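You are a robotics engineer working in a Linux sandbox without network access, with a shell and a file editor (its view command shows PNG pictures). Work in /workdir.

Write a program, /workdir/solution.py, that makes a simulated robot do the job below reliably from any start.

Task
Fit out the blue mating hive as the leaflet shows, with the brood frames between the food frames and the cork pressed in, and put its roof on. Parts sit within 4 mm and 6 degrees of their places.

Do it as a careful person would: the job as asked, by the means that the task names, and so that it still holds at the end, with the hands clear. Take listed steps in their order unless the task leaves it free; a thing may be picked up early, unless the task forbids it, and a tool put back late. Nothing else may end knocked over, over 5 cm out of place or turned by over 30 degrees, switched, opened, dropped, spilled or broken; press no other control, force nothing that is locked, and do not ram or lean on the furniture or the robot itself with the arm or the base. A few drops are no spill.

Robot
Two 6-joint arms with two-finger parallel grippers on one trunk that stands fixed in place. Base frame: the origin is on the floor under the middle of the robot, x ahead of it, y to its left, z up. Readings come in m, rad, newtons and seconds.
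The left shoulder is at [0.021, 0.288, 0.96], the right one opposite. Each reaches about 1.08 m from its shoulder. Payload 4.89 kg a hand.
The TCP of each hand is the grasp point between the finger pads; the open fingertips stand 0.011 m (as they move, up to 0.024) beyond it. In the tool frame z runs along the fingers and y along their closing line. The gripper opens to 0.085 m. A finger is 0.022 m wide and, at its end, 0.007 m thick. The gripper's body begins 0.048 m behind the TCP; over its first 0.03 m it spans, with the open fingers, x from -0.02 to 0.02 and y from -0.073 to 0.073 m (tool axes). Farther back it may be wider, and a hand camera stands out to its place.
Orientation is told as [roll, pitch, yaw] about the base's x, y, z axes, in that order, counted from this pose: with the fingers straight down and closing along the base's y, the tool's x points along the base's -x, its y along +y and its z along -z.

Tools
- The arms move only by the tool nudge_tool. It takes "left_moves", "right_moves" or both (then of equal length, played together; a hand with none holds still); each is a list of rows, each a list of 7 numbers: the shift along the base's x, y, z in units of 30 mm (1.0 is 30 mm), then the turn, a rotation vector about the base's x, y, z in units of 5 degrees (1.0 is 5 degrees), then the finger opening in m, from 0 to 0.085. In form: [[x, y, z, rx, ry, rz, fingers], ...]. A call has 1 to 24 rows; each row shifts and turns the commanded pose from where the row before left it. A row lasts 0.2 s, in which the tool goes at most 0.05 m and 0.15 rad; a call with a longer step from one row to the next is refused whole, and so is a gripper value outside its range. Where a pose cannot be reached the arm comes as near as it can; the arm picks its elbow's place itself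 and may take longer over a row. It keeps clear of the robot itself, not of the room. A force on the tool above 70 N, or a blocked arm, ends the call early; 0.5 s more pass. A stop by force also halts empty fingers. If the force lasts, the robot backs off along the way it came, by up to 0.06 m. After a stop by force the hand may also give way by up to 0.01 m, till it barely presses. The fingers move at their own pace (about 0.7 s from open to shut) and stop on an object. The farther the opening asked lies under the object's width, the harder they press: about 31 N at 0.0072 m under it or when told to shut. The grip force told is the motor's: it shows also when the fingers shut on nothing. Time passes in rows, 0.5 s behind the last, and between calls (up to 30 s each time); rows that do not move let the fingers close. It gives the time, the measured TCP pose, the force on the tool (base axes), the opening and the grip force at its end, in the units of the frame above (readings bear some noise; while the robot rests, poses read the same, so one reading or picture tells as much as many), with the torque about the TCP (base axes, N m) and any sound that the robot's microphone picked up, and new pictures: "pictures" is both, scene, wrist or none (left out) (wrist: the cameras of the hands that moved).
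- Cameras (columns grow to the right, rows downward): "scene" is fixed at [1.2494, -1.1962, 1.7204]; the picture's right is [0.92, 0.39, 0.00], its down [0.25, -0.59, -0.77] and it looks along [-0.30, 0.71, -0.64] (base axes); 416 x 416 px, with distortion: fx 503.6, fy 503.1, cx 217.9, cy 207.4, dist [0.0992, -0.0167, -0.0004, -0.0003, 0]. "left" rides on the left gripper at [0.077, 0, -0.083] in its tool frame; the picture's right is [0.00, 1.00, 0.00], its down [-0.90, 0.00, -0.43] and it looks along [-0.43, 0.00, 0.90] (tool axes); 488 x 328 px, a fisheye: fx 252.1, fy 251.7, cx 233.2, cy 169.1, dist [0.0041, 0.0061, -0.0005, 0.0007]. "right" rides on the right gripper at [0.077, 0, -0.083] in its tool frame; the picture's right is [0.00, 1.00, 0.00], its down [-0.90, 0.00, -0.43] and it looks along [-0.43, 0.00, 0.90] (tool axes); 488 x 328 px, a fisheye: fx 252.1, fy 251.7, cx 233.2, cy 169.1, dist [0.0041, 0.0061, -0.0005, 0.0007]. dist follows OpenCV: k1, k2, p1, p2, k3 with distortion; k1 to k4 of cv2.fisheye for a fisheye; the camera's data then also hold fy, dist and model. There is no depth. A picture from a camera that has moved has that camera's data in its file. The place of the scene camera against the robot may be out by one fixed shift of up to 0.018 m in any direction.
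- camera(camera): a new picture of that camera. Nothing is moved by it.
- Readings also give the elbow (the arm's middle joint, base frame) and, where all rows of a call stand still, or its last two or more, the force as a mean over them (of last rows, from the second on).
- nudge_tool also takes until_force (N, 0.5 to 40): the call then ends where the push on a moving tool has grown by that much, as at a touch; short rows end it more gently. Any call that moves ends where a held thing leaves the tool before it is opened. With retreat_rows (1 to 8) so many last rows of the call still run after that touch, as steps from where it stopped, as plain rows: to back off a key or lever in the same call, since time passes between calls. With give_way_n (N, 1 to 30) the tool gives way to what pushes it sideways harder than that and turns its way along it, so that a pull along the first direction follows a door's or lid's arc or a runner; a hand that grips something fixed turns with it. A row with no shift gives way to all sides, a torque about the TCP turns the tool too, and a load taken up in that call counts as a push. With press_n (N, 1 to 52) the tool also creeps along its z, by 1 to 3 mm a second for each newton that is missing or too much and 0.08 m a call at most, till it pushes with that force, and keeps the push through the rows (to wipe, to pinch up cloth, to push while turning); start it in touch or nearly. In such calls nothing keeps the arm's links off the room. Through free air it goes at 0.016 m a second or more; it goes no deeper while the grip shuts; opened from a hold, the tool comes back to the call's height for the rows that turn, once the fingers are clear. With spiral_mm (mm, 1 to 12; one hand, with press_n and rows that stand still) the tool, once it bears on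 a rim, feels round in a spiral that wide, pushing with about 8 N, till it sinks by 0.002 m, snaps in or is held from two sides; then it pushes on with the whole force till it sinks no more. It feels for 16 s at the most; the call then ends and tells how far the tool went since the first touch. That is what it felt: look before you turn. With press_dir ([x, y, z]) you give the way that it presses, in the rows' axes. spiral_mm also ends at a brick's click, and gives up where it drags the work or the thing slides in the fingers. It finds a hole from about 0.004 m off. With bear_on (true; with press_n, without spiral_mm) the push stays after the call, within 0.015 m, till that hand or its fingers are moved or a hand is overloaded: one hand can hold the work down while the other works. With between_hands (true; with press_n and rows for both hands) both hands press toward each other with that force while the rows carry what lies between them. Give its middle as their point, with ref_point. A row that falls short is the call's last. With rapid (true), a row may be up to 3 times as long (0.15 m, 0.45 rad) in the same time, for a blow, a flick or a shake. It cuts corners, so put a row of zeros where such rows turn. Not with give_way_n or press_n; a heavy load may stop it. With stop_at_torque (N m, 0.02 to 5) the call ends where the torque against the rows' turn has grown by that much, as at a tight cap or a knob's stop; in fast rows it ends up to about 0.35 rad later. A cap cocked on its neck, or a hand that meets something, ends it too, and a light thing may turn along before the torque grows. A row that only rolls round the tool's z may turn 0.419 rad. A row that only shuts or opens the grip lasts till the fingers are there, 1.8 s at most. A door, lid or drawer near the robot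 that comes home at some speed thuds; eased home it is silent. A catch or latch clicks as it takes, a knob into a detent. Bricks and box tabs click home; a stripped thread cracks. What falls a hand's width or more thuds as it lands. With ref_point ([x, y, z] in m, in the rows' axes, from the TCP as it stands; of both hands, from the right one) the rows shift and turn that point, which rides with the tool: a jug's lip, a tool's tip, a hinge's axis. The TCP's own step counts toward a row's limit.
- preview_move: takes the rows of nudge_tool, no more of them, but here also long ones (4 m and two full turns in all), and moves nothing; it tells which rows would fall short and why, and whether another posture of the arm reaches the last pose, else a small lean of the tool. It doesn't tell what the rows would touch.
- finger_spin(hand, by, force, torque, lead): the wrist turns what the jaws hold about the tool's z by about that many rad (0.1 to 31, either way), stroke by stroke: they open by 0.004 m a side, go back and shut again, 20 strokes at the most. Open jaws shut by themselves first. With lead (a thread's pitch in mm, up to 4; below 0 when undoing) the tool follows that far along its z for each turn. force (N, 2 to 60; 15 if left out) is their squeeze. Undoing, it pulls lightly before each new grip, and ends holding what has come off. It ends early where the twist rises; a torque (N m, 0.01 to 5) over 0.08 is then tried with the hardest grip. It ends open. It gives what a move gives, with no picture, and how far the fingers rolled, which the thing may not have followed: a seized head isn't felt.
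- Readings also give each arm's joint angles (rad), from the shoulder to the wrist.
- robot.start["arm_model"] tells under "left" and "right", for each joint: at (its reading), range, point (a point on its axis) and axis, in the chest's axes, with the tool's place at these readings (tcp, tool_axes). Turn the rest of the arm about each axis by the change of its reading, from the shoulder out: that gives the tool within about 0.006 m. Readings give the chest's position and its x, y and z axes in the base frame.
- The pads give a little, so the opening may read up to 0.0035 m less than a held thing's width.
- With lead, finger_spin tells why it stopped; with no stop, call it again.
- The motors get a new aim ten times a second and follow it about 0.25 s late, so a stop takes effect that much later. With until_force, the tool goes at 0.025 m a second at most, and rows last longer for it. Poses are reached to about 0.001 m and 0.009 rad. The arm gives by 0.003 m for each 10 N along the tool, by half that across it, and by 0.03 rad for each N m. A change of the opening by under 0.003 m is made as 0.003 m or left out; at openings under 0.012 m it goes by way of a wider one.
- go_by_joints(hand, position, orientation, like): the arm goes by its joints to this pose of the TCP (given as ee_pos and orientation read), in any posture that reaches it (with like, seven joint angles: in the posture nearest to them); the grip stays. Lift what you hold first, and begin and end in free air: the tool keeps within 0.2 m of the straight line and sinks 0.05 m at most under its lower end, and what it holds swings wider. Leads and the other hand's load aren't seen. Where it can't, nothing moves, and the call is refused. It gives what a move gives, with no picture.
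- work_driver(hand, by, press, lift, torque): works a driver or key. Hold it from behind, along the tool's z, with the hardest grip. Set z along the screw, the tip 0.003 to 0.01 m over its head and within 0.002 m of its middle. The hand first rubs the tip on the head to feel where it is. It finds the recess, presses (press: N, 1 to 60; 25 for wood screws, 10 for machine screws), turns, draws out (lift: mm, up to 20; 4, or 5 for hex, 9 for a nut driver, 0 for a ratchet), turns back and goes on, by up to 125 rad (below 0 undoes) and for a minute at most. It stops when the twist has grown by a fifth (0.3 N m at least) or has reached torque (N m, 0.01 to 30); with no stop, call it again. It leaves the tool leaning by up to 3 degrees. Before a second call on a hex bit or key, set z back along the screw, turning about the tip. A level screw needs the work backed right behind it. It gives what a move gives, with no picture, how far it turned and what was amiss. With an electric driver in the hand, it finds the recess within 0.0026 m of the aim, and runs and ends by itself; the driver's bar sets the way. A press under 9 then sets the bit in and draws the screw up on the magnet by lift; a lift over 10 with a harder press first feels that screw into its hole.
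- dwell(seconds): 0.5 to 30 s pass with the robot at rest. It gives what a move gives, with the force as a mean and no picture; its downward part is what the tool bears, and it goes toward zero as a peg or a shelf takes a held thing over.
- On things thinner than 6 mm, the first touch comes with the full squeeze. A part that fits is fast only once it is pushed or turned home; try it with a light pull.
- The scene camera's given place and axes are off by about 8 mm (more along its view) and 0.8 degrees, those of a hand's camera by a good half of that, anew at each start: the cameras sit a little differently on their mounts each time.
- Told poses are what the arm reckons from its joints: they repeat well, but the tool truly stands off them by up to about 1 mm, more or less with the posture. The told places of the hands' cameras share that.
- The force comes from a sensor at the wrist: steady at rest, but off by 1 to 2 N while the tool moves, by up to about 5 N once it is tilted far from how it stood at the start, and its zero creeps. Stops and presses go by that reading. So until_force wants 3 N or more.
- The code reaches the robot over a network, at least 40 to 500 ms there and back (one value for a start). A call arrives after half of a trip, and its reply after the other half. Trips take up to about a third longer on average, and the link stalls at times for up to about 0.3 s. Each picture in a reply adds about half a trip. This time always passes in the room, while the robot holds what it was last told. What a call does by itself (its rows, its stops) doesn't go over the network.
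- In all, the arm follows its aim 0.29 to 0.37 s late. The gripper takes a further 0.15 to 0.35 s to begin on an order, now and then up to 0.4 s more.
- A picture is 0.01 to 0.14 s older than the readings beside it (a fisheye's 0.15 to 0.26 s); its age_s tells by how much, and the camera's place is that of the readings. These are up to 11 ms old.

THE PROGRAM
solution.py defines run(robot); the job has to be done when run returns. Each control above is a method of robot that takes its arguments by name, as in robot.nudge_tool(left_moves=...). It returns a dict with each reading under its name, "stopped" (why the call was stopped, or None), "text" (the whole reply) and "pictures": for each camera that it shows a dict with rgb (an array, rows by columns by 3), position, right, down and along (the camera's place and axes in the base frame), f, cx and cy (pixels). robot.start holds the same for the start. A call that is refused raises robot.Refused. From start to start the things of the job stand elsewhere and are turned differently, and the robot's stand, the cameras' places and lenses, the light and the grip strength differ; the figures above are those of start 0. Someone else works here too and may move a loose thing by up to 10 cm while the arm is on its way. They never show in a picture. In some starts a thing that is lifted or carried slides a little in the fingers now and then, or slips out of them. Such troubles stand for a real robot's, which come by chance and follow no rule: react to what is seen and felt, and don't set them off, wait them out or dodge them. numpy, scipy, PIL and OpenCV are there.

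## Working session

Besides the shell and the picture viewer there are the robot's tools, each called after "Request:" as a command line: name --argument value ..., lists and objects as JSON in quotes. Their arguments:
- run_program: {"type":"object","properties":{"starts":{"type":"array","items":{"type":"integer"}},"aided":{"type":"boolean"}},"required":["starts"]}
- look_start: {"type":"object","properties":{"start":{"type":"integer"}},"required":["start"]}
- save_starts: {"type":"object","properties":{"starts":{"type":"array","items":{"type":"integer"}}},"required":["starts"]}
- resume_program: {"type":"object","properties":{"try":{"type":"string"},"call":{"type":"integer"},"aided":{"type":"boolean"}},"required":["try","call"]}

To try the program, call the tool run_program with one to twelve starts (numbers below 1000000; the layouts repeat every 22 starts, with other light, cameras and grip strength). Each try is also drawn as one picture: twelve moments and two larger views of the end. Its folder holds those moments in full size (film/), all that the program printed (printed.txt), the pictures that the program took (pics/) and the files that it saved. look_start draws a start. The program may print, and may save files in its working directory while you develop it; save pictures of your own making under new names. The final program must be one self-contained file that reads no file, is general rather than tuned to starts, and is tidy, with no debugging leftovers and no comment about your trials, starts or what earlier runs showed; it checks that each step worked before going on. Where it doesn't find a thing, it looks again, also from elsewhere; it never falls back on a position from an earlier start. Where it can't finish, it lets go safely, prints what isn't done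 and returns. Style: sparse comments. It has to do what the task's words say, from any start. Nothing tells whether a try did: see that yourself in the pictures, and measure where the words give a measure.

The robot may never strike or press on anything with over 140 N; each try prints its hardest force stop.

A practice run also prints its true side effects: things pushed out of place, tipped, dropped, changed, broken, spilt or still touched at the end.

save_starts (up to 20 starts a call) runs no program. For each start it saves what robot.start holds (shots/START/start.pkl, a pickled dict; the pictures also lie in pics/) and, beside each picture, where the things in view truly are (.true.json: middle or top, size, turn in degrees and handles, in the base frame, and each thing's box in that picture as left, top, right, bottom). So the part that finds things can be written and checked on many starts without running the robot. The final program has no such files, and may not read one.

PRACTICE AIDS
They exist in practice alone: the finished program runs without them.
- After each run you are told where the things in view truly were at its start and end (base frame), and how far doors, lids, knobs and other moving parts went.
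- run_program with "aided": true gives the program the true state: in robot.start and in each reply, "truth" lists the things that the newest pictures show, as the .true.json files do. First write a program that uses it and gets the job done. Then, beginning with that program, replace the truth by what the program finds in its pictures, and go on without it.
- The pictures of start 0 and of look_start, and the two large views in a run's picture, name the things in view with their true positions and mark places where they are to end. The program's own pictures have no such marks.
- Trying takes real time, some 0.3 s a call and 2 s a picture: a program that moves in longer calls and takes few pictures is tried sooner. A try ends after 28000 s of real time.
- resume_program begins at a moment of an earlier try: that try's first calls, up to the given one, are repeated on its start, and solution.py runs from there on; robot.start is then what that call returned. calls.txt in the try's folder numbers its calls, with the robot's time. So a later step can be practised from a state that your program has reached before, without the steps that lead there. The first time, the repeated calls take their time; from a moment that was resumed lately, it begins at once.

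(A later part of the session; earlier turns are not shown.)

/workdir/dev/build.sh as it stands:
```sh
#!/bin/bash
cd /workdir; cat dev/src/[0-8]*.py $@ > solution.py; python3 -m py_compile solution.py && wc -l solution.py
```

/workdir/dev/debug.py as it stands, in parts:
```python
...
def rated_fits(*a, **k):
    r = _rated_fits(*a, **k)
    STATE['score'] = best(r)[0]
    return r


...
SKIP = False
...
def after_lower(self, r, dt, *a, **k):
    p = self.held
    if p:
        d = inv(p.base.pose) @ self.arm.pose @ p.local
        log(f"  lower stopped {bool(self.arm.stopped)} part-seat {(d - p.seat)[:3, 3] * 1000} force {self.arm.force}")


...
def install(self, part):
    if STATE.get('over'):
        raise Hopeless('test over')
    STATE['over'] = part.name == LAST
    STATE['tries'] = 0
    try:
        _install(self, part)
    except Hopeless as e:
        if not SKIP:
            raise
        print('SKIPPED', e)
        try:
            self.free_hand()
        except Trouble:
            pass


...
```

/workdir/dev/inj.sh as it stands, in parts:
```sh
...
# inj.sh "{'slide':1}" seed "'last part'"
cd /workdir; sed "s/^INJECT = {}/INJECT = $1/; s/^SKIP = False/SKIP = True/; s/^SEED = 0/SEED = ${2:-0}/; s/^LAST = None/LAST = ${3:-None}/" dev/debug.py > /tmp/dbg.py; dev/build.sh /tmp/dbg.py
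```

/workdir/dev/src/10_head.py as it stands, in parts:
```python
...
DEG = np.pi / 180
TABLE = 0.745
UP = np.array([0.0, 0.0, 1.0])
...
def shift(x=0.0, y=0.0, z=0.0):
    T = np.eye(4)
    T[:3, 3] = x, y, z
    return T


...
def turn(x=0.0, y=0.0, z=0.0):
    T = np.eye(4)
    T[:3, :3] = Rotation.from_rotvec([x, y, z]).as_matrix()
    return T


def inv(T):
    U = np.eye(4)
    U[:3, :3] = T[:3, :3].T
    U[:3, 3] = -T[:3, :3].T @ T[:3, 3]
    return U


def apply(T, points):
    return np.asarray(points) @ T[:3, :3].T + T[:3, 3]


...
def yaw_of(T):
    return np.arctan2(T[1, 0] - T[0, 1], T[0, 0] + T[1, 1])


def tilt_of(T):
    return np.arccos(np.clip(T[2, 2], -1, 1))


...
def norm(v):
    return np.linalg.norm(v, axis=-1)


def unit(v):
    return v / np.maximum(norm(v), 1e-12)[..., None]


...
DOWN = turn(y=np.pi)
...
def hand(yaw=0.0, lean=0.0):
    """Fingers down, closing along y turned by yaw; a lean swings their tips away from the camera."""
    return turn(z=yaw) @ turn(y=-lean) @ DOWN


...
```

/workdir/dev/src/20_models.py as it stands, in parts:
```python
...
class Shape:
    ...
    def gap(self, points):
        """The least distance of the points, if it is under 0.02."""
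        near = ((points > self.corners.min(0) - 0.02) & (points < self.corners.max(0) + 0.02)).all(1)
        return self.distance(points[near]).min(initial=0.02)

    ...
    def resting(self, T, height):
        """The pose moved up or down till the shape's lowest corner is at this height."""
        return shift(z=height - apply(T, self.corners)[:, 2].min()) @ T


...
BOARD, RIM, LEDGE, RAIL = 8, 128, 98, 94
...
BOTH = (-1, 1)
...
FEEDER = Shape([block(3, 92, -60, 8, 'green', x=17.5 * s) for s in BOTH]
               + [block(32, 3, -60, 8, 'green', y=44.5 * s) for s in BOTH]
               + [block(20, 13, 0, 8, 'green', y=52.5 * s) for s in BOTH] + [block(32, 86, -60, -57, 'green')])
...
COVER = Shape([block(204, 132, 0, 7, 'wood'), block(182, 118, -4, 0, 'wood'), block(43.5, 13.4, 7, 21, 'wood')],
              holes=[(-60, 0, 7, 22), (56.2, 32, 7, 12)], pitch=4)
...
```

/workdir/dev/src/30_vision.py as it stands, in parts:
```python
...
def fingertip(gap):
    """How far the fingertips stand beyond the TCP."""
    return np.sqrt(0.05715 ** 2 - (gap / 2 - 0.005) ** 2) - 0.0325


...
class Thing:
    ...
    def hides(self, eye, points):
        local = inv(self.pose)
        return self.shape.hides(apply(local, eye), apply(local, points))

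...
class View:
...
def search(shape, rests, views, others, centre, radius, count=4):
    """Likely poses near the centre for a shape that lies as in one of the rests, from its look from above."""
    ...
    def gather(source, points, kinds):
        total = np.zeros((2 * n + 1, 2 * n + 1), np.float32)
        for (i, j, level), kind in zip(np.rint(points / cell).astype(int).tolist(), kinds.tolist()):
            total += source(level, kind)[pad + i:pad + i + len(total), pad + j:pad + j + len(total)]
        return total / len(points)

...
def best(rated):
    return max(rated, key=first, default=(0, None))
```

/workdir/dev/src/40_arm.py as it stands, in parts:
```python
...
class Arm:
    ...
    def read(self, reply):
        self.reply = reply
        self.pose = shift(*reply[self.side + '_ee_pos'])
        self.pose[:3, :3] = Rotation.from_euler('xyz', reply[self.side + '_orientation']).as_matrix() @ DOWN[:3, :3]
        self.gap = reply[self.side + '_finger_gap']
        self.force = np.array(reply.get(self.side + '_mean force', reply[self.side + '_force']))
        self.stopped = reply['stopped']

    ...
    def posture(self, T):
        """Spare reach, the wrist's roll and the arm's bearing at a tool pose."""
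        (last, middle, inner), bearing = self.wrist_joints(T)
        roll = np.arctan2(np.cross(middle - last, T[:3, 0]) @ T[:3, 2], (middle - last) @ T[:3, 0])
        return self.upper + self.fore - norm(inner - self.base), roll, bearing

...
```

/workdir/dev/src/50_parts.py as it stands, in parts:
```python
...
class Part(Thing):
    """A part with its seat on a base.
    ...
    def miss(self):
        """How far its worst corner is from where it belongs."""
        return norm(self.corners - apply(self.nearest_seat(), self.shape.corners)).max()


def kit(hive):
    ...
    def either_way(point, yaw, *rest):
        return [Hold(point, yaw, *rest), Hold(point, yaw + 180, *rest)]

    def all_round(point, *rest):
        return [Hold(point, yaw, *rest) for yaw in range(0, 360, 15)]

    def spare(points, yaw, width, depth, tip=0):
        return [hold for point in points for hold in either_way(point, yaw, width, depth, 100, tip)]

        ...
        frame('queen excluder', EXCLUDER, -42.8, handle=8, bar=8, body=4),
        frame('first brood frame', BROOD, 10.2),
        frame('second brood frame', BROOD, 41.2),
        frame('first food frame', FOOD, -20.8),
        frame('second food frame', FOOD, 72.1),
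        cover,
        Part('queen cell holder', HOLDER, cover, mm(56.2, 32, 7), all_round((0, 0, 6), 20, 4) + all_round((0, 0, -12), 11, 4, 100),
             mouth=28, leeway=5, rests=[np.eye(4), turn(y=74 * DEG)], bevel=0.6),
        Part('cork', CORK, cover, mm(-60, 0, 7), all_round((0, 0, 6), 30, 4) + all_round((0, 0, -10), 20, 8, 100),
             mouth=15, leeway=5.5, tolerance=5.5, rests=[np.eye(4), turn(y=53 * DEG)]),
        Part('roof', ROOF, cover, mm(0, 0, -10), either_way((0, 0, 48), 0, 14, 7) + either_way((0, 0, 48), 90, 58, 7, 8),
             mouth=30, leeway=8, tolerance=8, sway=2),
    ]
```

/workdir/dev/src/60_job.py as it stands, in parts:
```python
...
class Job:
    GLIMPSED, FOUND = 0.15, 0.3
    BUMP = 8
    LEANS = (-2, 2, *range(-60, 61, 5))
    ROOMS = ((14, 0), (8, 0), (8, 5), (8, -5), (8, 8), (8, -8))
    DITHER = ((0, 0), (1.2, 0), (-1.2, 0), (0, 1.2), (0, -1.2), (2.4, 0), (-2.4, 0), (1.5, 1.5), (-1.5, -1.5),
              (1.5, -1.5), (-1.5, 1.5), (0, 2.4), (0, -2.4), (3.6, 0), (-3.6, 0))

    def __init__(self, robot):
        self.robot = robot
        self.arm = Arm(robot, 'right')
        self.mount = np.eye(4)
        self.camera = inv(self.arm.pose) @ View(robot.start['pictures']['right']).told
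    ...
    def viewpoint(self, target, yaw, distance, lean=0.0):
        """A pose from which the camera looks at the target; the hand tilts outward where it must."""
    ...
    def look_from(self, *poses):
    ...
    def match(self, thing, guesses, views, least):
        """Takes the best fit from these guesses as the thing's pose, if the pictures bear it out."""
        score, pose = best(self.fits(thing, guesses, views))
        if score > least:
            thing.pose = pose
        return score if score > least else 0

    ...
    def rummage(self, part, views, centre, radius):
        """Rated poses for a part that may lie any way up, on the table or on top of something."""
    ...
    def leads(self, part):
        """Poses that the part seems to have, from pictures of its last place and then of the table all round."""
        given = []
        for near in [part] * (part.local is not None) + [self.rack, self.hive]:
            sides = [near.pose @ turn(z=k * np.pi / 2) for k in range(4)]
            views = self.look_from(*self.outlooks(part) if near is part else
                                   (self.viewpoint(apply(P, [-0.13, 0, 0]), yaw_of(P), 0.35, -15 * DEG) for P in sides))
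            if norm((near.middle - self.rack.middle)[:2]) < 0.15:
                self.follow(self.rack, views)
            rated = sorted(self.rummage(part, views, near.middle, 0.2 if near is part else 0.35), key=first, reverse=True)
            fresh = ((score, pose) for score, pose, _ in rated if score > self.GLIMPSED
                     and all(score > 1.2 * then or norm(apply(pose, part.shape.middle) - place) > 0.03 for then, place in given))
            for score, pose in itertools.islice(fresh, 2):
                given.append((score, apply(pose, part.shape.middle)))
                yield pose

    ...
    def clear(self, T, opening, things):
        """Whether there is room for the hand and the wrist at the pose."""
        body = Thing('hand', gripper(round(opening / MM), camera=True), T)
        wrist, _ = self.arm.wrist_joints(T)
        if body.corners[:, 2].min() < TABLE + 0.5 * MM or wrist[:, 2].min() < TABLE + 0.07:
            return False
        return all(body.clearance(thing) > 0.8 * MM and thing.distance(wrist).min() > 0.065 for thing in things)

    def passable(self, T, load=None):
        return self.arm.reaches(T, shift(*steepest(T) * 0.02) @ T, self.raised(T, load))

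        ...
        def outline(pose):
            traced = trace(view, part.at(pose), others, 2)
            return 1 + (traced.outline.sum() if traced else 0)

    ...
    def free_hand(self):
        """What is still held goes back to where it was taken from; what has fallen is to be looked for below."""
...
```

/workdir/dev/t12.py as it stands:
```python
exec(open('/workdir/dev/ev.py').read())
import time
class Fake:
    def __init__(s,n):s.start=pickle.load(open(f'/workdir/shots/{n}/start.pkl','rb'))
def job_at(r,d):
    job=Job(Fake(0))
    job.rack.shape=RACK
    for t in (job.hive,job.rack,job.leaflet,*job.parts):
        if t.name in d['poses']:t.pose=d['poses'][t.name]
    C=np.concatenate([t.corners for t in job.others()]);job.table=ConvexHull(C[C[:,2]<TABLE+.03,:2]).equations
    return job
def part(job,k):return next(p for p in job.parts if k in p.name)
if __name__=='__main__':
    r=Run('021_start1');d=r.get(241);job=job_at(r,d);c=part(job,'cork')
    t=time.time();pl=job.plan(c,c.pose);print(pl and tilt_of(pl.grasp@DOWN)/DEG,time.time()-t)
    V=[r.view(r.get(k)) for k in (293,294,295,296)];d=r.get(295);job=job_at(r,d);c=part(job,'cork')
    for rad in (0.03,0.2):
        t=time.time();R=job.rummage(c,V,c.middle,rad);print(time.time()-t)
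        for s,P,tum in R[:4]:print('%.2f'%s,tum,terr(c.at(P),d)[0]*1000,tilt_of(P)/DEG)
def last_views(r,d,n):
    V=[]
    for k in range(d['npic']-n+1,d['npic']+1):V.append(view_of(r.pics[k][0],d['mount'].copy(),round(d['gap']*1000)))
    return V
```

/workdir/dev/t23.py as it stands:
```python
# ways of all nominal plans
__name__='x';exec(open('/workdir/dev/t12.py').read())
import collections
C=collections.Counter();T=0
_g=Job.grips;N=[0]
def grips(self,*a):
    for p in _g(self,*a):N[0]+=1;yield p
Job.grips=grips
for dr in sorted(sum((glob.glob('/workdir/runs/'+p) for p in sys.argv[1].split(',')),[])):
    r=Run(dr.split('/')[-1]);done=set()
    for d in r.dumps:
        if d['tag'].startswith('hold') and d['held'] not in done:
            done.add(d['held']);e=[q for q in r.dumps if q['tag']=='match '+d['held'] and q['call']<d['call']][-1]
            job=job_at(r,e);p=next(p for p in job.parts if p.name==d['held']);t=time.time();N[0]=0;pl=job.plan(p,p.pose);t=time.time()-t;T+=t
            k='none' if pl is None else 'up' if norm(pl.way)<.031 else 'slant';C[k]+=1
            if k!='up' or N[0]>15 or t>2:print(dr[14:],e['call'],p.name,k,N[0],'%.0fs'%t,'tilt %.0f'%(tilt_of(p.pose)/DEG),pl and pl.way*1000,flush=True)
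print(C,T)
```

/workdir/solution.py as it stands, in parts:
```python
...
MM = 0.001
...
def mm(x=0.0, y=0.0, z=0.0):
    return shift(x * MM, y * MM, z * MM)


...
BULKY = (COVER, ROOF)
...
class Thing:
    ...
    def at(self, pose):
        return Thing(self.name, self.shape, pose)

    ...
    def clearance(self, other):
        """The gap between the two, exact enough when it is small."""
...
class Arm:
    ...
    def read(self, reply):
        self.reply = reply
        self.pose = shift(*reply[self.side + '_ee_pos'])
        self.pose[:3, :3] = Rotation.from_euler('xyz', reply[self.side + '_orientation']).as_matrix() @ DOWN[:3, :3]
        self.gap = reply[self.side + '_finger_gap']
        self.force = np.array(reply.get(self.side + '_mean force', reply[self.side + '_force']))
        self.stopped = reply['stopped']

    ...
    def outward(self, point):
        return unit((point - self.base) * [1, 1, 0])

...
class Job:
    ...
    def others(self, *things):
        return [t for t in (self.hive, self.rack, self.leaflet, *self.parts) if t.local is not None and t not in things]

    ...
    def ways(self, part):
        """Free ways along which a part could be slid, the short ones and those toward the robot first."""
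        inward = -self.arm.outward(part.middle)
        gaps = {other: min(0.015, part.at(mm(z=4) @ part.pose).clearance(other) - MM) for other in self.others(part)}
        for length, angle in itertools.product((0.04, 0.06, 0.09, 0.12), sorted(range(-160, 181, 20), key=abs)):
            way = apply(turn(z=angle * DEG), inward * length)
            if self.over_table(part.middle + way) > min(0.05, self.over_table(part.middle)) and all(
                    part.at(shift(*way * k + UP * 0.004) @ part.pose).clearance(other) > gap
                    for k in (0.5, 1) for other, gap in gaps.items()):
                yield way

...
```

View /workdir/view/m.png

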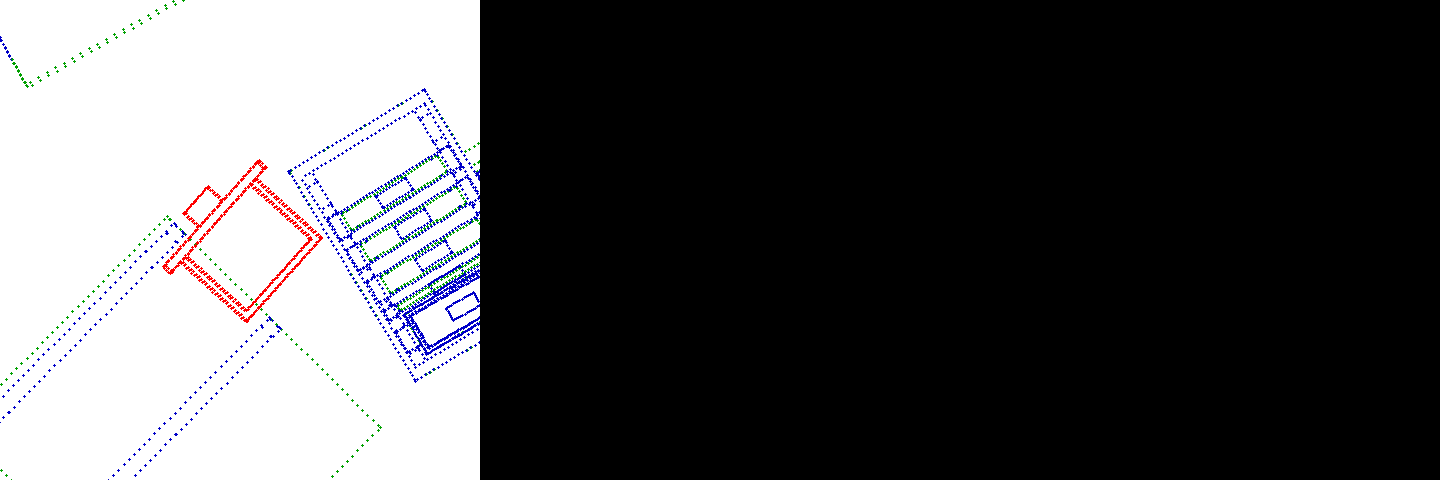

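```bash
cd /workdir; sed -n 110,310p dev/src/30_vision.py; cat dev/ed.py
```

```text
    def project(self, points):
        x, y, z = np.moveaxis(apply(inv(self.pose), points), -1, 0)
        k = self.lens['dist']
        if self.lens['model'] == 'fisheye':
            r = np.hypot(x, y) + 1e-12
            t = np.arctan2(r, z)
            s = t * np.polyval([*k[::-1], 1], t * t) / r
            u, v = x * s, y * s
        else:
            x, y = x / z, y / z
            r2 = np.minimum(x * x + y * y, 1)
            s = np.polyval([k[4], k[1], k[0], 1], r2)
            u = x * s + 2 * k[2] * x * y + k[3] * (r2 + 2 * x * x)
            v = y * s + 2 * k[3] * x * y + k[2] * (r2 + 2 * y * y)
        return np.stack([self.lens['f'] * u + self.lens['cx'], self.lens['fy'] * v + self.lens['cy']], -1).astype(np.float32)

    def shows(self, points, owner=None, others=()):
        """Which points of the owner are in sight. What they merely touch does not hide them."""
        uv = self.project(points)
        seen = ((uv > 3) & (uv < np.array(self.rgb.shape[1::-1]) - 4)).all(-1)
        seen &= norm(uv - [self.lens['cx'], self.lens['cy']]) < 1.02 * self.lens['f']
        eye = self.pose[:3, 3]
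        rays = unit(points - eye)
        for thing in [*self.hands, *others, *[owner] * bool(owner)]:
            corners = thing.corners
            middle = corners.mean(0)
            near = seen & (norm(np.cross(middle - eye, rays)) < norm(corners - middle).max())
            seen[near] = ~thing.hides(eye, (points - rays * 0.003 * (thing in others))[near])
        return seen

    def like(self, uv, codes, rise=1.0):
        """How well the pixels match the colours with these codes. A face that does not look up may be tinged."""
        col, row = (np.clip(np.rint(uv[..., i]).astype(int), 0, self.rgb.shape[1 - i] - 1) for i in (0, 1))
        return np.maximum(self.likeness[codes.astype(int), row, col], 0.35 * (1 - np.clip(rise, 0, 1)))


Trace = collections.namedtuple('Trace', 'place strength share points pull outline')


def sample(image, uv):
    return cv2.remap(image, uv, None, cv2.INTER_LINEAR, borderMode=cv2.BORDER_REPLICATE)


def trace(view, thing, others, reach):
    """For each visible edge point: the steps in the picture across it, and its pixels per metre across it."""
    E, R, eye = thing.shape.edges, thing.pose[:3, :3], view.pose[:3, 3]
    points = apply(thing.pose, E[:, :3])
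    along, n, m = (E[:, i:i + 3] @ R.T for i in (3, 6, 9))
    ray = unit(points - eye)
    front = np.stack([(n * ray).sum(1), (m * ray).sum(1)]) < 0
    outline = front[0] != front[1]
    keep = (outline | front[0] & ((n * m).sum(1) < 0.7)) & (norm(np.cross(along, ray)) > 0.25)
    keep[keep] = view.shows(points[keep], thing, others)
    if not keep.any():
        return None
    points, outline, codes = points[keep], outline[keep, None], E[keep, 12, None]
    across = unit(np.cross(along, ray))[keep]
    across *= np.where((across * (n + m)[keep]).sum(1) < 0, -1, 1)[:, None]
    pixel = norm(points - eye)[:, None] / view.lens['f']
    offsets = np.arange(-reach - 2, reach + 2.1, 0.5)
    line = points[:, None] + (across * pixel)[:, None] * offsets[:, None]
    aside = (unit(np.cross(ray[keep], across)) * pixel)[:, None]
    uv = view.project(line)
    colour = (sample(view.rgb, uv) + sample(view.rgb, view.project(line + aside))
              + sample(view.rgb, view.project(line - aside))) / 3
    slope = norm(colour[:, 2:] - colour[:, :-2]) / (colour[:, 1:-1].mean(-1) + 60)
    before, here, after = slope[:, 2:-4], slope[:, 3:-3], slope[:, 4:-2]
    inner = view.like(uv[:, :-8], codes, np.where(front[0], n[:, 2], m[:, 2])[keep, None])
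    outer = view.like(uv[:, 8:], codes)
    match = np.where(outline, (0.2 + 0.8 * inner) * (1 - 0.4 * outer), 0.1 + 0.3 * (inner + outer))
    strength = ((here >= before) & (here > after)) * here ** 2 / (here ** 2 + 0.08 ** 2) * match
    place = offsets[4:-4] + 0.25 * np.clip((after - before) / np.maximum(2 * here - before - after, 1e-6), -1, 1)
    share = np.minimum(thing.shape.pitch * norm(np.cross(along, ray))[keep, None] / pixel / 4, 1)
    return Trace(place, strength, share, points, across / pixel, outline[:, 0])


def leverage(traced, frame):
    """How small shifts and turns in the frame's axes move the traced edges."""
    return np.c_[traced.pull @ frame[:3, :3], np.cross(traced.points - frame[:3, 3], traced.pull) @ frame[:3, :3]]


def nudge(delta):
    return shift(*delta[:3]) @ turn(*delta[3:])


def departure(T):
    return np.r_[T[:3, 3], rotvec(T)]


def fit(thing, views, others, slack, reaches=(6, 4, 3, 2), pivot=None, calibrate=False):
    """Lays the thing's edges on those in the pictures; slack is its doubt in mm and degrees, in the base's or the pivot's axes."""
    found = thing.at(thing.pose)
    if pivot is None:
        pivot = inv(thing.pose) @ shift(*thing.pose[:3, 3])
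    doubt = np.r_[slack, [4, 4, 8, 0.5, 0.5, 0.5] if calibrate else [1e-3] * 6] * np.tile(np.repeat([MM, DEG], 3), 2)
    for reach in reaches:
        rows = [(t.place, t.strength, t.share, np.c_[leverage(t, found.pose @ pivot), -leverage(t, view.pose)])
                for view in views if (t := trace(view, found, others, reach))]
        if not rows:
            break
        place, strength, share, slopes = map(np.concatenate, zip(*rows))
        gone = np.r_[departure(inv(thing.pose @ pivot) @ found.pose @ pivot), departure(views[0].mount) * calibrate]
        delta = np.zeros(12)
        for width in np.geomspace(reach / 2, max(0.6, reach / 6), 8):
            weight = strength * np.exp(-0.5 * ((place - (slopes @ delta)[:, None]) / width) ** 2)
            weight *= share / (weight.sum(1, keepdims=True) + 0.3) / (2 * width) ** 2
            delta = np.linalg.solve(slopes.T * weight.sum(1) @ slopes + np.diag(doubt ** -2),
                                    slopes.T @ (weight * place).sum(1) - gone / doubt ** 2)
        found.pose = found.pose @ pivot @ nudge(delta[:6]) @ inv(pivot)
        if calibrate:
            views[0].mount[:] = views[0].mount @ nudge(delta[6:])
    return found


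def agreement(thing, views, others=()):
    """How well the pictures bear out the thing's outline and colour, from 0 to 1."""
    edge, face, facing = [], [], 0
    for view in views:
        if t := trace(view, thing, others, 2):
            edge += list((t.strength * np.exp(-0.5 * (t.place / 1.2) ** 2)).max(1)[t.outline])
        skin = thing.shape.skin
        points, normals = apply(thing.pose, skin[:, :3]), skin[:, 3:6] @ thing.pose[:3, :3].T
        seen = (normals * unit(view.pose[:3, 3] - points)).sum(1) > 0.2
        facing += seen.sum()
        seen[seen] = view.shows(points[seen], thing, others)
        face += list(view.like(view.project(points[seen]), skin[seen, 6], normals[seen, 2]))
    return np.mean(edge) * np.mean(face) * min(1, 8 * len(face) / facing) if edge and face else 0.0


def search(shape, rests, views, others, centre, radius, count=4):
    """Likely poses near the centre for a shape that lies as in one of the rests, from its look from above."""
    rests = [shift(*-apply(rest, shape.middle)[:2]) @ rest for rest in rests]
    extent = max(norm(apply(rest, shape.corners)[:, :2]).max() for rest in rests)
    cell = np.clip(extent / 15, 2 * MM, 6 * MM)
    n, pad = int(radius / cell), int(extent / cell) + 2
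    axis = np.arange(-n - pad, n + pad + 1) * cell
    ground = np.stack(np.meshgrid(axis + centre[0], axis + centre[1], indexing='ij'), -1)

    @functools.cache
    def layer(level):
        points = np.dstack([ground, np.full(ground.shape[:2], level * cell)])
        coarse = points[::4, ::4]
        seen = [cv2.resize(view.shows(coarse.reshape(-1, 3), None, others).reshape(coarse.shape[:2]).astype(np.float32),
                           points.shape[:2]) > 0.99 for view in views]
        return [view.project(points) for view in views], np.array(seen)

    def blend(maps, seen):
        return (((np.array(maps) * seen).sum(0) + 0.02) / (seen.sum(0) + 0.1)).astype(np.float32)

    @functools.cache
    def colour_map(level, code):
        places, seen = layer(level)
        return blend([view.like(uv, np.array(code)) for view, uv in zip(views, places)], seen)

    @functools.cache
    def step_map(level, eighth):
        places, seen = layer(level)
        d = 1.3 * np.array([-np.sin(eighth * np.pi / 8), np.cos(eighth * np.pi / 8)])
        maps = []
        for view, uv in zip(views, places):
            flat = cv2.GaussianBlur(sample(view.rgb, uv), (0, 0), 0.6)
            a, b = (cv2.warpAffine(flat, np.array([[1, 0, s * d[1]], [0, 1, s * d[0]]]), flat.shape[:2]) for s in BOTH)
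            step = norm(a - b) / (flat.mean(-1) + 60)
            maps.append(step ** 2 / (step ** 2 + 0.25 ** 2))
        return blend(maps, seen)

    def gather(source, points, kinds):
        total = np.zeros((2 * n + 1, 2 * n + 1), np.float32)
        for (i, j, level), kind in zip(np.rint(points / cell).astype(int).tolist(), kinds.tolist()):
            total += source(level, kind)[pad + i:pad + i + len(total), pad + j:pad + j + len(total)]
        return total / len(points)

    found = []
    for rest in rests:
        up = rest[2, :3]
        skin, edges = shape.from_above(up)
        turns = 72 if not shape.round else 1 if abs(up[2]) > 0.99 else 24
        poses = [turn(z=2 * np.pi * k / turns) @ rest for k in range(turns)]
        scores = []
        for T in poses:
            along = edges[:, 3:6] @ T[:3, :3].T
            eighths = np.rint(np.arctan2(along[:, 1], along[:, 0]) * 8 / np.pi).astype(int) % 8
            scores.append(gather(colour_map, apply(T, skin[:, :3]), skin[:, 6]) * gather(step_map, apply(T, edges[:, :3]), eighths))
        scores = np.array(scores)
        for _ in range(count):
            k, i, j = np.unravel_index(scores.argmax(), scores.shape)
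            found.append((scores[k, i, j], shift(*ground[i + pad, j + pad]) @ poses[k]))
            scores[np.arange(k - 4, k + 5) % turns, max(i - 4, 0):i + 5, max(j - 4, 0):j + 5] = 0
    return [pose for _, pose in sorted(found, key=first, reverse=True)]


def rated_fits(thing, poses, views, others, slack, **options):
    """The agreement and the pose of each fit that begins at one of these poses and is not on a twin of the thing."""
    twins = [other.middle for other in others if other.shape is thing.shape]
    fits = [fit(thing.at(pose), views, others, slack, **options) for pose in poses]
    return [(agreement(found, views, others), found.pose) for found in fits
            if all(norm(found.middle - twin) > 0.012 for twin in twins)]


def best(rated):
    return max(rated, key=first, default=(0, None))
def sub(p,*pairs):
    p='/workdir/dev/'+p if p.endswith('.py') else [f for f in __import__('glob').glob('/workdir/dev/src/'+p+'*')][0]
    s=open(p).read()
    for a,b in pairs:
        assert s.count(a)==1,(a,s.count(a))
        s=s.replace(a,b)
    open(p,'w').write(s)
```

```bash
cd /workdir; cp -r dev/src dev/old/src_037b; python3 - <<'E'
import sys
sys.path.insert(0,'/workdir/dev'); from ed import sub
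sub('60',("""        inward = -self.arm.outward(part.middle)
        gaps = {other: min(0.015, part.at(mm(z=4) @ part.pose).clearance(other) - MM) for other in self.others(part)}
""","""        inward, margin = -self.arm.outward(part.middle), 0.015 if part.shape in BULKY else 0.002
        gaps = {other: min(margin, part.at(mm(z=4) @ part.pose).clearance(other) - MM) for other in self.others(part)}
"""))
E
dev/build.sh; awk 'length>125 {print FILENAME":"FNR": "length": "$0}' dev/src/*.py | cut -c9-
python3 - <<'E'
import ast,re,collections
s=open('/workdir/solution.py').read();t=ast.parse(s)
names=collections.Counter(re.findall(r'[A-Za-z_]\w*',s))
for n in ast.walk(t):
    if isinstance(n,(ast.FunctionDef,ast.ClassDef)) and names[n.name]<2:print('unused',n.name)
    if isinstance(n,ast.Name) and isinstance(n.ctx,ast.Store) and names[n.id]<2:print('unused var',n.id)
    if isinstance(n,ast.Attribute) and isinstance(n.ctx,ast.Store) and not any(isinstance(m,ast.Attribute) and m.attr==n.attr and isinstance(m.ctx,ast.Load) for m in ast.walk(t)):print('unread attr',n.attr)
for f in ast.walk(t):
    if isinstance(f,ast.FunctionDef):
        loads={m.id for m in ast.walk(f) if isinstance(m,ast.Name) and isinstance(m.ctx,ast.Load)}
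        for m in ast.walk(f):
            if isinstance(m,ast.Name) and isinstance(m.ctx,ast.Store) and m.id not in loads and m.id!='_':print(f.name,'local',m.id)
        for a in f.args.args:
            if a.arg not in loads:print(f.name,'arg',a.arg)
E
```

```text
1501 solution.py
20_models.py:88: 128:         return [np.random.default_rng(0).permutation(marks[~self.hides(up * 10, marks[:, :3])])[:60] for marks in (skin, edges)]
30_vision.py:67: 127:         return min(other.shape.gap(apply(T, self.shape.edges[:, :3])), self.shape.gap(apply(inv(T), other.shape.edges[:, :3])))
30_vision.py:200: 131:     """Lays the thing's edges on those in the pictures; slack is its doubt in mm and degrees, in the base's or the pivot's axes."""
30_vision.py:292: 132:             scores.append(gather(colour_map, apply(T, skin[:, :3]), skin[:, 6]) * gather(step_map, apply(T, edges[:, :3]), eighths))
50_parts.py:60: 128:         holds += spare([(0, y, 5) for y in (-55, -32, 32, 55)], 90, bar, 8) + spare([(0, -59, 4), (0, 59, 4)], 90, 8, 6, tip=90)
50_parts.py:62: 128:         return Part(name, shape, hive, mm(x, 0, LEDGE), holds, mouth=37, rests=[turn(y=s * np.pi / 2) for s in BOTH], bevel=0.6)
50_parts.py:67: 135:     feeder_holds += spare([(0, -51, 3), (0, 51, 3)], 0, 16, 4) + spare([(0, y, z) for y in (-36, 0, 36) for z in (-52, -2)], 90, 38, 8)
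50_parts.py:68: 143:     lid_holds = either_way((0, 0, 11), 0, 26, 6) + either_way((0, 0, 11), 90, 12, 6, 30) + spare([(0, y, -2) for y in (-36, 0, 36)], 90, 38, 8)
50_parts.py:70: 132:     cover = Part('inner cover', COVER, hive, mm(0, 0, RIM), either_way((0, 0, 14), 0, 14, 5) + either_way((0, 0, 14), 90, 44, 5, 8),
50_parts.py:83: 131:         Part('queen cell holder', HOLDER, cover, mm(56.2, 32, 7), all_round((0, 0, 6), 20, 4) + all_round((0, 0, -12), 11, 4, 100),
60_job.py:112: 135:         score, pose = best(rated_fits(self.leaflet, facing[:10], views, [self.hive], (30, 30, 1, 0.1, 0.1, 10), reaches=(12, 8, 4, 3)))
60_job.py:146: 126:             views = self.look_from(*(self.viewpoint(middle, bearing + yaw * DEG, distance, lean * DEG) for yaw, distance, lean
60_job.py:150: 129:             singles = [best(rated_fits(hive, guesses, [view], [], (20, 20, 10, 1, 1, 10), reaches=(12, 6, 3))) for view in views]
60_job.py:214: 140:         poses = search(part.shape, [part.shape.resting(rest, TABLE + 0.005) for rest in rests], views, self.others(part), centre, radius, 3)
60_job.py:242: 131:         guesses = [] if part.local is None else [mm(*aside) @ pose for pose in (part.pose, shape.resting(part.pose, TABLE + 0.005))
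60_job.py:281: 129:                      and all(score > 1.2 * then or norm(apply(pose, part.shape.middle) - place) > 0.03 for then, place in given))
60_job.py:317: 126:         """A shift from the pose after which the hand, with the part or without, can go straight up; None if there is none."""
60_job.py:344: 129:                 cost = hold.cost + np.hypot(tilt_of(pick @ DOWN) / DEG, lean) * 1.4 + 0.3 * abs(self.arm.posture(pick)[1] - roll)
60_job.py:345: 130:                 cost += 60 * abs(pick[2, 1]) + 20 * norm((part.base.pose @ part.seat @ aim @ self.camera - self.hive.pose)[:2, 3])
60_job.py:378: 135:         """Goes to the pose against its way out; tells whether it got there. To skim is to feel for the floor and stay just over it."""
60_job.py:436: 127:             likely *= np.exp(-(y / 4) ** 2 - (twist / 6) ** 2) * min(1, 1.2 * outline(found.pose) / outline(pads @ inv(pivot)))
60_job.py:518: 137:         """For each spot: a grip, the pose to let go at, slanted if the hand needs that, and the pose that the part then tips over to."""
60_job.py:526: 136:                     pose = part.shape.resting(middle @ turn(*unit(np.cross(UP, T[:3, 2])) * max(excess, 0)) @ inv(middle) @ rest, floor)
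60_job.py:555: 126:             if self.passable(T) and self.clear(T, 0.0, self.others()) and self.clear(shift(*way) @ T, 0.0, self.others(part)):
60_job.py:684: 137:         poses = [shift(*top + UP * 0.02) @ hand(yaw_of(self.arm.pose @ DOWN) + k * np.pi / 2) @ shift(z=-fingertip(0)) for k in range(4)]
60_job.py:708: 134:             if self.match(part, [part.base.pose @ guess for guess in guesses], views, self.GLIMPSED) and part.miss() < part.tolerance:
unused run
unread attr force
```

```bash
cd /workdir; python3 - <<'E'
import sys
sys.path.insert(0,'/workdir/dev'); from ed import sub
sub('20',("""        return [np.random.default_rng(0).permutation(marks[~self.hides(up * 10, marks[:, :3])])[:60] for marks in (skin, edges)]
""","""        shown = [marks[~self.hides(up * 10, marks[:, :3])] for marks in (skin, edges)]
        return [np.random.default_rng(0).permutation(marks)[:60] for marks in shown]
"""))
sub('30',("""        return min(other.shape.gap(apply(T, self.shape.edges[:, :3])), self.shape.gap(apply(inv(T), other.shape.edges[:, :3])))
""","""        return min(other.shape.gap(apply(T, self.shape.edges[:, :3])),
                   self.shape.gap(apply(inv(T), other.shape.edges[:, :3])))
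"""),
('''    """Lays the thing's edges on those in the pictures; slack is its doubt in mm and degrees, in the base's or the pivot's axes."""
''','''    """Lays the thing's edges on those in the pictures.

    The slack is its doubt in mm and degrees, in the base's axes or the pivot's.
    """
'''),
("""            scores.append(gather(colour_map, apply(T, skin[:, :3]), skin[:, 6]) * gather(step_map, apply(T, edges[:, :3]), eighths))
""","""            scores.append(gather(colour_map, apply(T, skin[:, :3]), skin[:, 6])
                          * gather(step_map, apply(T, edges[:, :3]), eighths))
"""))
sub('40',("""        self.force = np.array(reply.get(self.side + '_mean force', reply[self.side + '_force']))
""",""))
sub('50',("""        holds += spare([(0, y, 5) for y in (-55, -32, 32, 55)], 90, bar, 8) + spare([(0, -59, 4), (0, 59, 4)], 90, 8, 6, tip=90)
""","""        holds += spare([(0, y, 5) for y in (-55, -32, 32, 55)], 90, bar, 8)
        holds += spare([(0, -59, 4), (0, 59, 4)], 90, 8, 6, tip=90)
"""),
("""        return Part(name, shape, hive, mm(x, 0, LEDGE), holds, mouth=37, rests=[turn(y=s * np.pi / 2) for s in BOTH], bevel=0.6)
""","""        flat = [turn(y=s * np.pi / 2) for s in BOTH]
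        return Part(name, shape, hive, mm(x, 0, LEDGE), holds, mouth=37, rests=flat, bevel=0.6)
"""),
("""    feeder_holds += spare([(0, -51, 3), (0, 51, 3)], 0, 16, 4) + spare([(0, y, z) for y in (-36, 0, 36) for z in (-52, -2)], 90, 38, 8)
    lid_holds = either_way((0, 0, 11), 0, 26, 6) + either_way((0, 0, 11), 90, 12, 6, 30) + spare([(0, y, -2) for y in (-36, 0, 36)], 90, 38, 8)
    feeder = Part('feeder', FEEDER, hive, mm(-69.6, 0, LEDGE), feeder_holds, mouth=37)
    cover = Part('inner cover', COVER, hive, mm(0, 0, RIM), either_way((0, 0, 14), 0, 14, 5) + either_way((0, 0, 14), 90, 44, 5, 8),
                 mouth=12, leeway=2, turns=(0,), sway=2, bevel=0.6)
""","""    feeder_holds += spare([(0, -51, 3), (0, 51, 3)], 0, 16, 4)
    feeder_holds += spare([(0, y, z) for y in (-36, 0, 36) for z in (-52, -2)], 90, 38, 8)
    lid_holds = either_way((0, 0, 11), 0, 26, 6) + either_way((0, 0, 11), 90, 12, 6, 30)
    lid_holds += spare([(0, y, -2) for y in (-36, 0, 36)], 90, 38, 8)
    cover_holds = either_way((0, 0, 14), 0, 14, 5) + either_way((0, 0, 14), 90, 44, 5, 8)
    holder_holds = all_round((0, 0, 6), 20, 4) + all_round((0, 0, -12), 11, 4, 100)
    cork_holds = all_round((0, 0, 6), 30, 4) + all_round((0, 0, -10), 20, 8, 100)
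    roof_holds = either_way((0, 0, 48), 0, 14, 7) + either_way((0, 0, 48), 90, 58, 7, 8)

    feeder = Part('feeder', FEEDER, hive, mm(-69.6, 0, LEDGE), feeder_holds, mouth=37)
    cover = Part('inner cover', COVER, hive, mm(0, 0, RIM), cover_holds, mouth=12, leeway=2, turns=(0,), sway=2, bevel=0.6)
"""),
("""mm(56.2, 32, 7), all_round((0, 0, 6), 20, 4) + all_round((0, 0, -12), 11, 4, 100),
             mouth=28, leeway=5, rests=""","""mm(56.2, 32, 7), holder_holds, mouth=28, leeway=5,
             rests="""),
("""mm(-60, 0, 7), all_round((0, 0, 6), 30, 4) + all_round((0, 0, -10), 20, 8, 100),
             mouth=15, leeway=5.5, tolerance=5.5, rests=""","""mm(-60, 0, 7), cork_holds, mouth=15, leeway=5.5, tolerance=5.5,
             rests="""),
("""mm(0, 0, -10), either_way((0, 0, 48), 0, 14, 7) + either_way((0, 0, 48), 90, 58, 7, 8),
             mouth=30, leeway=8""","""mm(0, 0, -10), roof_holds, mouth=30, leeway=8"""))
sub('60',("""        score, pose = best(rated_fits(self.leaflet, facing[:10], views, [self.hive], (30, 30, 1, 0.1, 0.1, 10), reaches=(12, 8, 4, 3)))
""","""        score, pose = best(rated_fits(self.leaflet, facing[:10], views, [self.hive], (30, 30, 1, 0.1, 0.1, 10),
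                                      reaches=(12, 8, 4, 3)))
"""),
("""            views = self.look_from(*(self.viewpoint(middle, bearing + yaw * DEG, distance, lean * DEG) for yaw, distance, lean
                                     in ((-135, 0.3, -15), (-45, 0.22, -5), (45, 0.3, -10), (135, 0.22, -5))))
""","""            views = self.look_from(*(self.viewpoint(middle, bearing + yaw * DEG, distance, lean * DEG)
                                     for yaw, distance, lean in self.ROUND))
"""),
("""    ROOMS = (""","""    ROUND = ((-135, 0.3, -15), (-45, 0.22, -5), (45, 0.3, -10), (135, 0.22, -5))
    ROOMS = ("""),
("""            singles = [best(rated_fits(hive, guesses, [view], [], (20, 20, 10, 1, 1, 10), reaches=(12, 6, 3))) for view in views]
""","""            singles = [best(rated_fits(hive, guesses, [view], [], (20, 20, 10, 1, 1, 10), reaches=(12, 6, 3)))
                       for view in views]
"""),
("""        poses = search(part.shape, [part.shape.resting(rest, TABLE + 0.005) for rest in rests], views, self.others(part), centre, radius, 3)
""","""        rests = [part.shape.resting(rest, TABLE + 0.005) for rest in rests]
        poses = search(part.shape, rests, views, self.others(part), centre, radius, 3)
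"""),
("""        guesses = [] if part.local is None else [mm(*aside) @ pose for pose in (part.pose, shape.resting(part.pose, TABLE + 0.005))
                                                 for aside in itertools.product((-12, 0, 12), repeat=2)]
""","""        last = [] if part.local is None else [part.pose, shape.resting(part.pose, TABLE + 0.005)]
        guesses = [mm(*aside) @ pose for pose in last for aside in itertools.product((-12, 0, 12), repeat=2)]
"""),
("""        given = []
        for near in""","""        given = []

        def new(score, pose):
            middle = apply(pose, part.shape.middle)
            return all(score > 1.2 * then or norm(middle - place) > 0.03 for then, place in given)

        for near in"""),
("""            rated = sorted(self.rummage(part, views, near.middle, 0.2 if near is part else 0.35), key=first, reverse=True)
            fresh = ((score, pose) for score, pose, _ in rated if score > self.GLIMPSED
                     and all(score > 1.2 * then or norm(apply(pose, part.shape.middle) - place) > 0.03 for then, place in given))
""","""            rated = sorted(self.rummage(part, views, near.middle, 0.2 if near is part else 0.35), key=first, reverse=True)
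            fresh = ((score, pose) for score, pose, _ in rated if score > self.GLIMPSED and new(score, pose))
"""),
('''"""A shift from the pose after which the hand, with the part or without, can go straight up; None if there is none."""''',
 '''"""A shift from the pose after which the hand, with the part or without, can go straight up; or None."""'''),
("""                cost = hold.cost + np.hypot(tilt_of(pick @ DOWN) / DEG, lean) * 1.4 + 0.3 * abs(self.arm.posture(pick)[1] - roll)
                cost += 60 * abs(pick[2, 1]) + 20 * norm((part.base.pose @ part.seat @ aim @ self.camera - self.hive.pose)[:2, 3])
""","""                cost = hold.cost + 1.4 * np.hypot(tilt_of(pick @ DOWN) / DEG, lean) + 60 * abs(pick[2, 1])
                cost += 0.3 * abs(self.arm.posture(pick)[1] - roll)
                cost += 20 * norm((part.base.pose @ part.seat @ aim @ self.camera - self.hive.pose)[:2, 3])
"""),
('''"""Goes to the pose against its way out; tells whether it got there. To skim is to feel for the floor and stay just over it."""''',
 '''"""Goes to the pose against its way out; tells whether it got there. To skim is to stay just over the floor."""'''),
("""            likely *= np.exp(-(y / 4) ** 2 - (twist / 6) ** 2) * min(1, 1.2 * outline(found.pose) / outline(pads @ inv(pivot)))
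""","""            likely *= np.exp(-(y / 4) ** 2 - (twist / 6) ** 2)
            likely *= min(1, 1.2 * outline(found.pose) / outline(pads @ inv(pivot)))
"""),
('''"""For each spot: a grip, the pose to let go at, slanted if the hand needs that, and the pose that the part then tips over to."""''',
 '''"""For each spot: a grip, the pose to let go at (slanted if need be) and the pose that the part tips over to."""'''),
("""                    pose = part.shape.resting(middle @ turn(*unit(np.cross(UP, T[:3, 2])) * max(excess, 0)) @ inv(middle) @ rest, floor)
""","""                    tip = turn(*unit(np.cross(UP, T[:3, 2])) * max(excess, 0))
                    pose = part.shape.resting(middle @ tip @ inv(middle) @ rest, floor)
"""),
("""            if self.passable(T) and self.clear(T, 0.0, self.others()) and self.clear(shift(*way) @ T, 0.0, self.others(part)):
""","""            end = shift(*way) @ T
            if self.passable(T) and self.clear(T, 0.0, self.others()) and self.clear(end, 0.0, self.others(part)):
"""),
("""        poses = [shift(*top + UP * 0.02) @ hand(yaw_of(self.arm.pose @ DOWN) + k * np.pi / 2) @ shift(z=-fingertip(0)) for k in range(4)]
""","""        yaws = yaw_of(self.arm.pose @ DOWN) + np.arange(4) * np.pi / 2
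        poses = [shift(*top + UP * 0.02) @ hand(yaw) @ shift(z=-fingertip(0)) for yaw in yaws]
"""),
("""            if self.match(part, [part.base.pose @ guess for guess in guesses], views, self.GLIMPSED) and part.miss() < part.tolerance:
""","""            poses = [part.base.pose @ guess for guess in guesses]
            if self.match(part, poses, views, self.GLIMPSED) and part.miss() < part.tolerance:
"""))
sub('debug.py',("force {self.arm.force}","force {np.array(self.arm.reply['right_force'])}"),
("""        if not SKIP:
            raise
        print('SKIPPED', e)
        try:
            self.free_hand()
        except Trouble:
            pass
""","""        raise
"""))
E
dev/build.sh dev/debug.py; awk 'length>125 {print FILENAME":"FNR": "length": "$0}' dev/src/*.py | cut -c9-; (timeout 500 python3 dev/t23.py '031*' | tail -8)
```

```text
1743 solution.py
031_start168 191 queen cell holder up 25 3s tilt 74 [ -0.0  -0.0  30.0]
Counter({'up': 144}) 32.8031690120697
```

Request:
run_program --starts '[200]'

```text
start 200: the program ran to its end; ended at 748 s after 257 calls; force stops 0; side effects: none; picture: runs/038_start200/film.png
truly, at the start (base frame, m): hive body middle [0.84, -0.268, 0.809], turned -164.0 degrees; frame feeder middle [0.686, -0.113, 0.813], turned -45.0 degrees; queen excluder middle [0.653, -0.08, 0.811], turned -45.0 degrees; food frame middle [0.546, 0.027, 0.814], turned -45.0 degrees; brood frame middle [0.601, -0.028, 0.814], turned -45.0 degrees; brood frame middle [0.629, -0.056, 0.814], turned -45.0 degrees; food frame middle [0.573, -0.001, 0.814], turned -45.0 degrees; feeder lid middle [0.546, -0.236, 0.764], turned 110.0 degrees; entrance slide middle [0.504, -0.129, 0.786], turned -45.0 degrees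; inner cover middle [0.921, -0.577, 0.765], turned 115.0 degrees; queen cell holder middle [0.624, -0.172, 0.769], turned -56.0 degrees; hive roof middle [1.079, -0.476, 0.782], turned -49.0 degrees; vent cork middle [0.474, -0.049, 0.762], turned -45.0 degrees; frame rack middle [0.58, -0.085, 0.795], turned -45.0 degrees
truly, at the end (base frame, m): hive body middle [0.84, -0.268, 0.809], turned -164.0 degrees; frame feeder middle [0.911, -0.262, 0.817], turned -164.0 degrees; queen excluder middle [0.885, -0.269, 0.815], turned -163.0 degrees; food frame middle [0.774, -0.301, 0.818], turned -164.0 degrees; brood frame middle [0.804, -0.292, 0.818], turned -164.0 degrees; brood frame middle [0.834, -0.284, 0.818], turned -163.0 degrees; food frame middle [0.864, -0.275, 0.818], turned -163.0 degrees; feeder lid middle [0.911, -0.262, 0.856], turned -164.0 degrees; entrance slide middle [0.824, -0.215, 0.788], turned -164.0 degrees; inner cover middle [0.844, -0.28, 0.881], turned -164.0 degrees; queen cell holder middle [0.8, -0.326, 0.875], turned 142.0 degrees; hive roof middle [0.845, -0.28, 0.892], turned -164.0 degrees; vent cork middle [0.902, -0.264, 0.882], turned 153.0 degrees; frame rack middle [0.58, -0.085, 0.795], turned -45.0 degrees
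```

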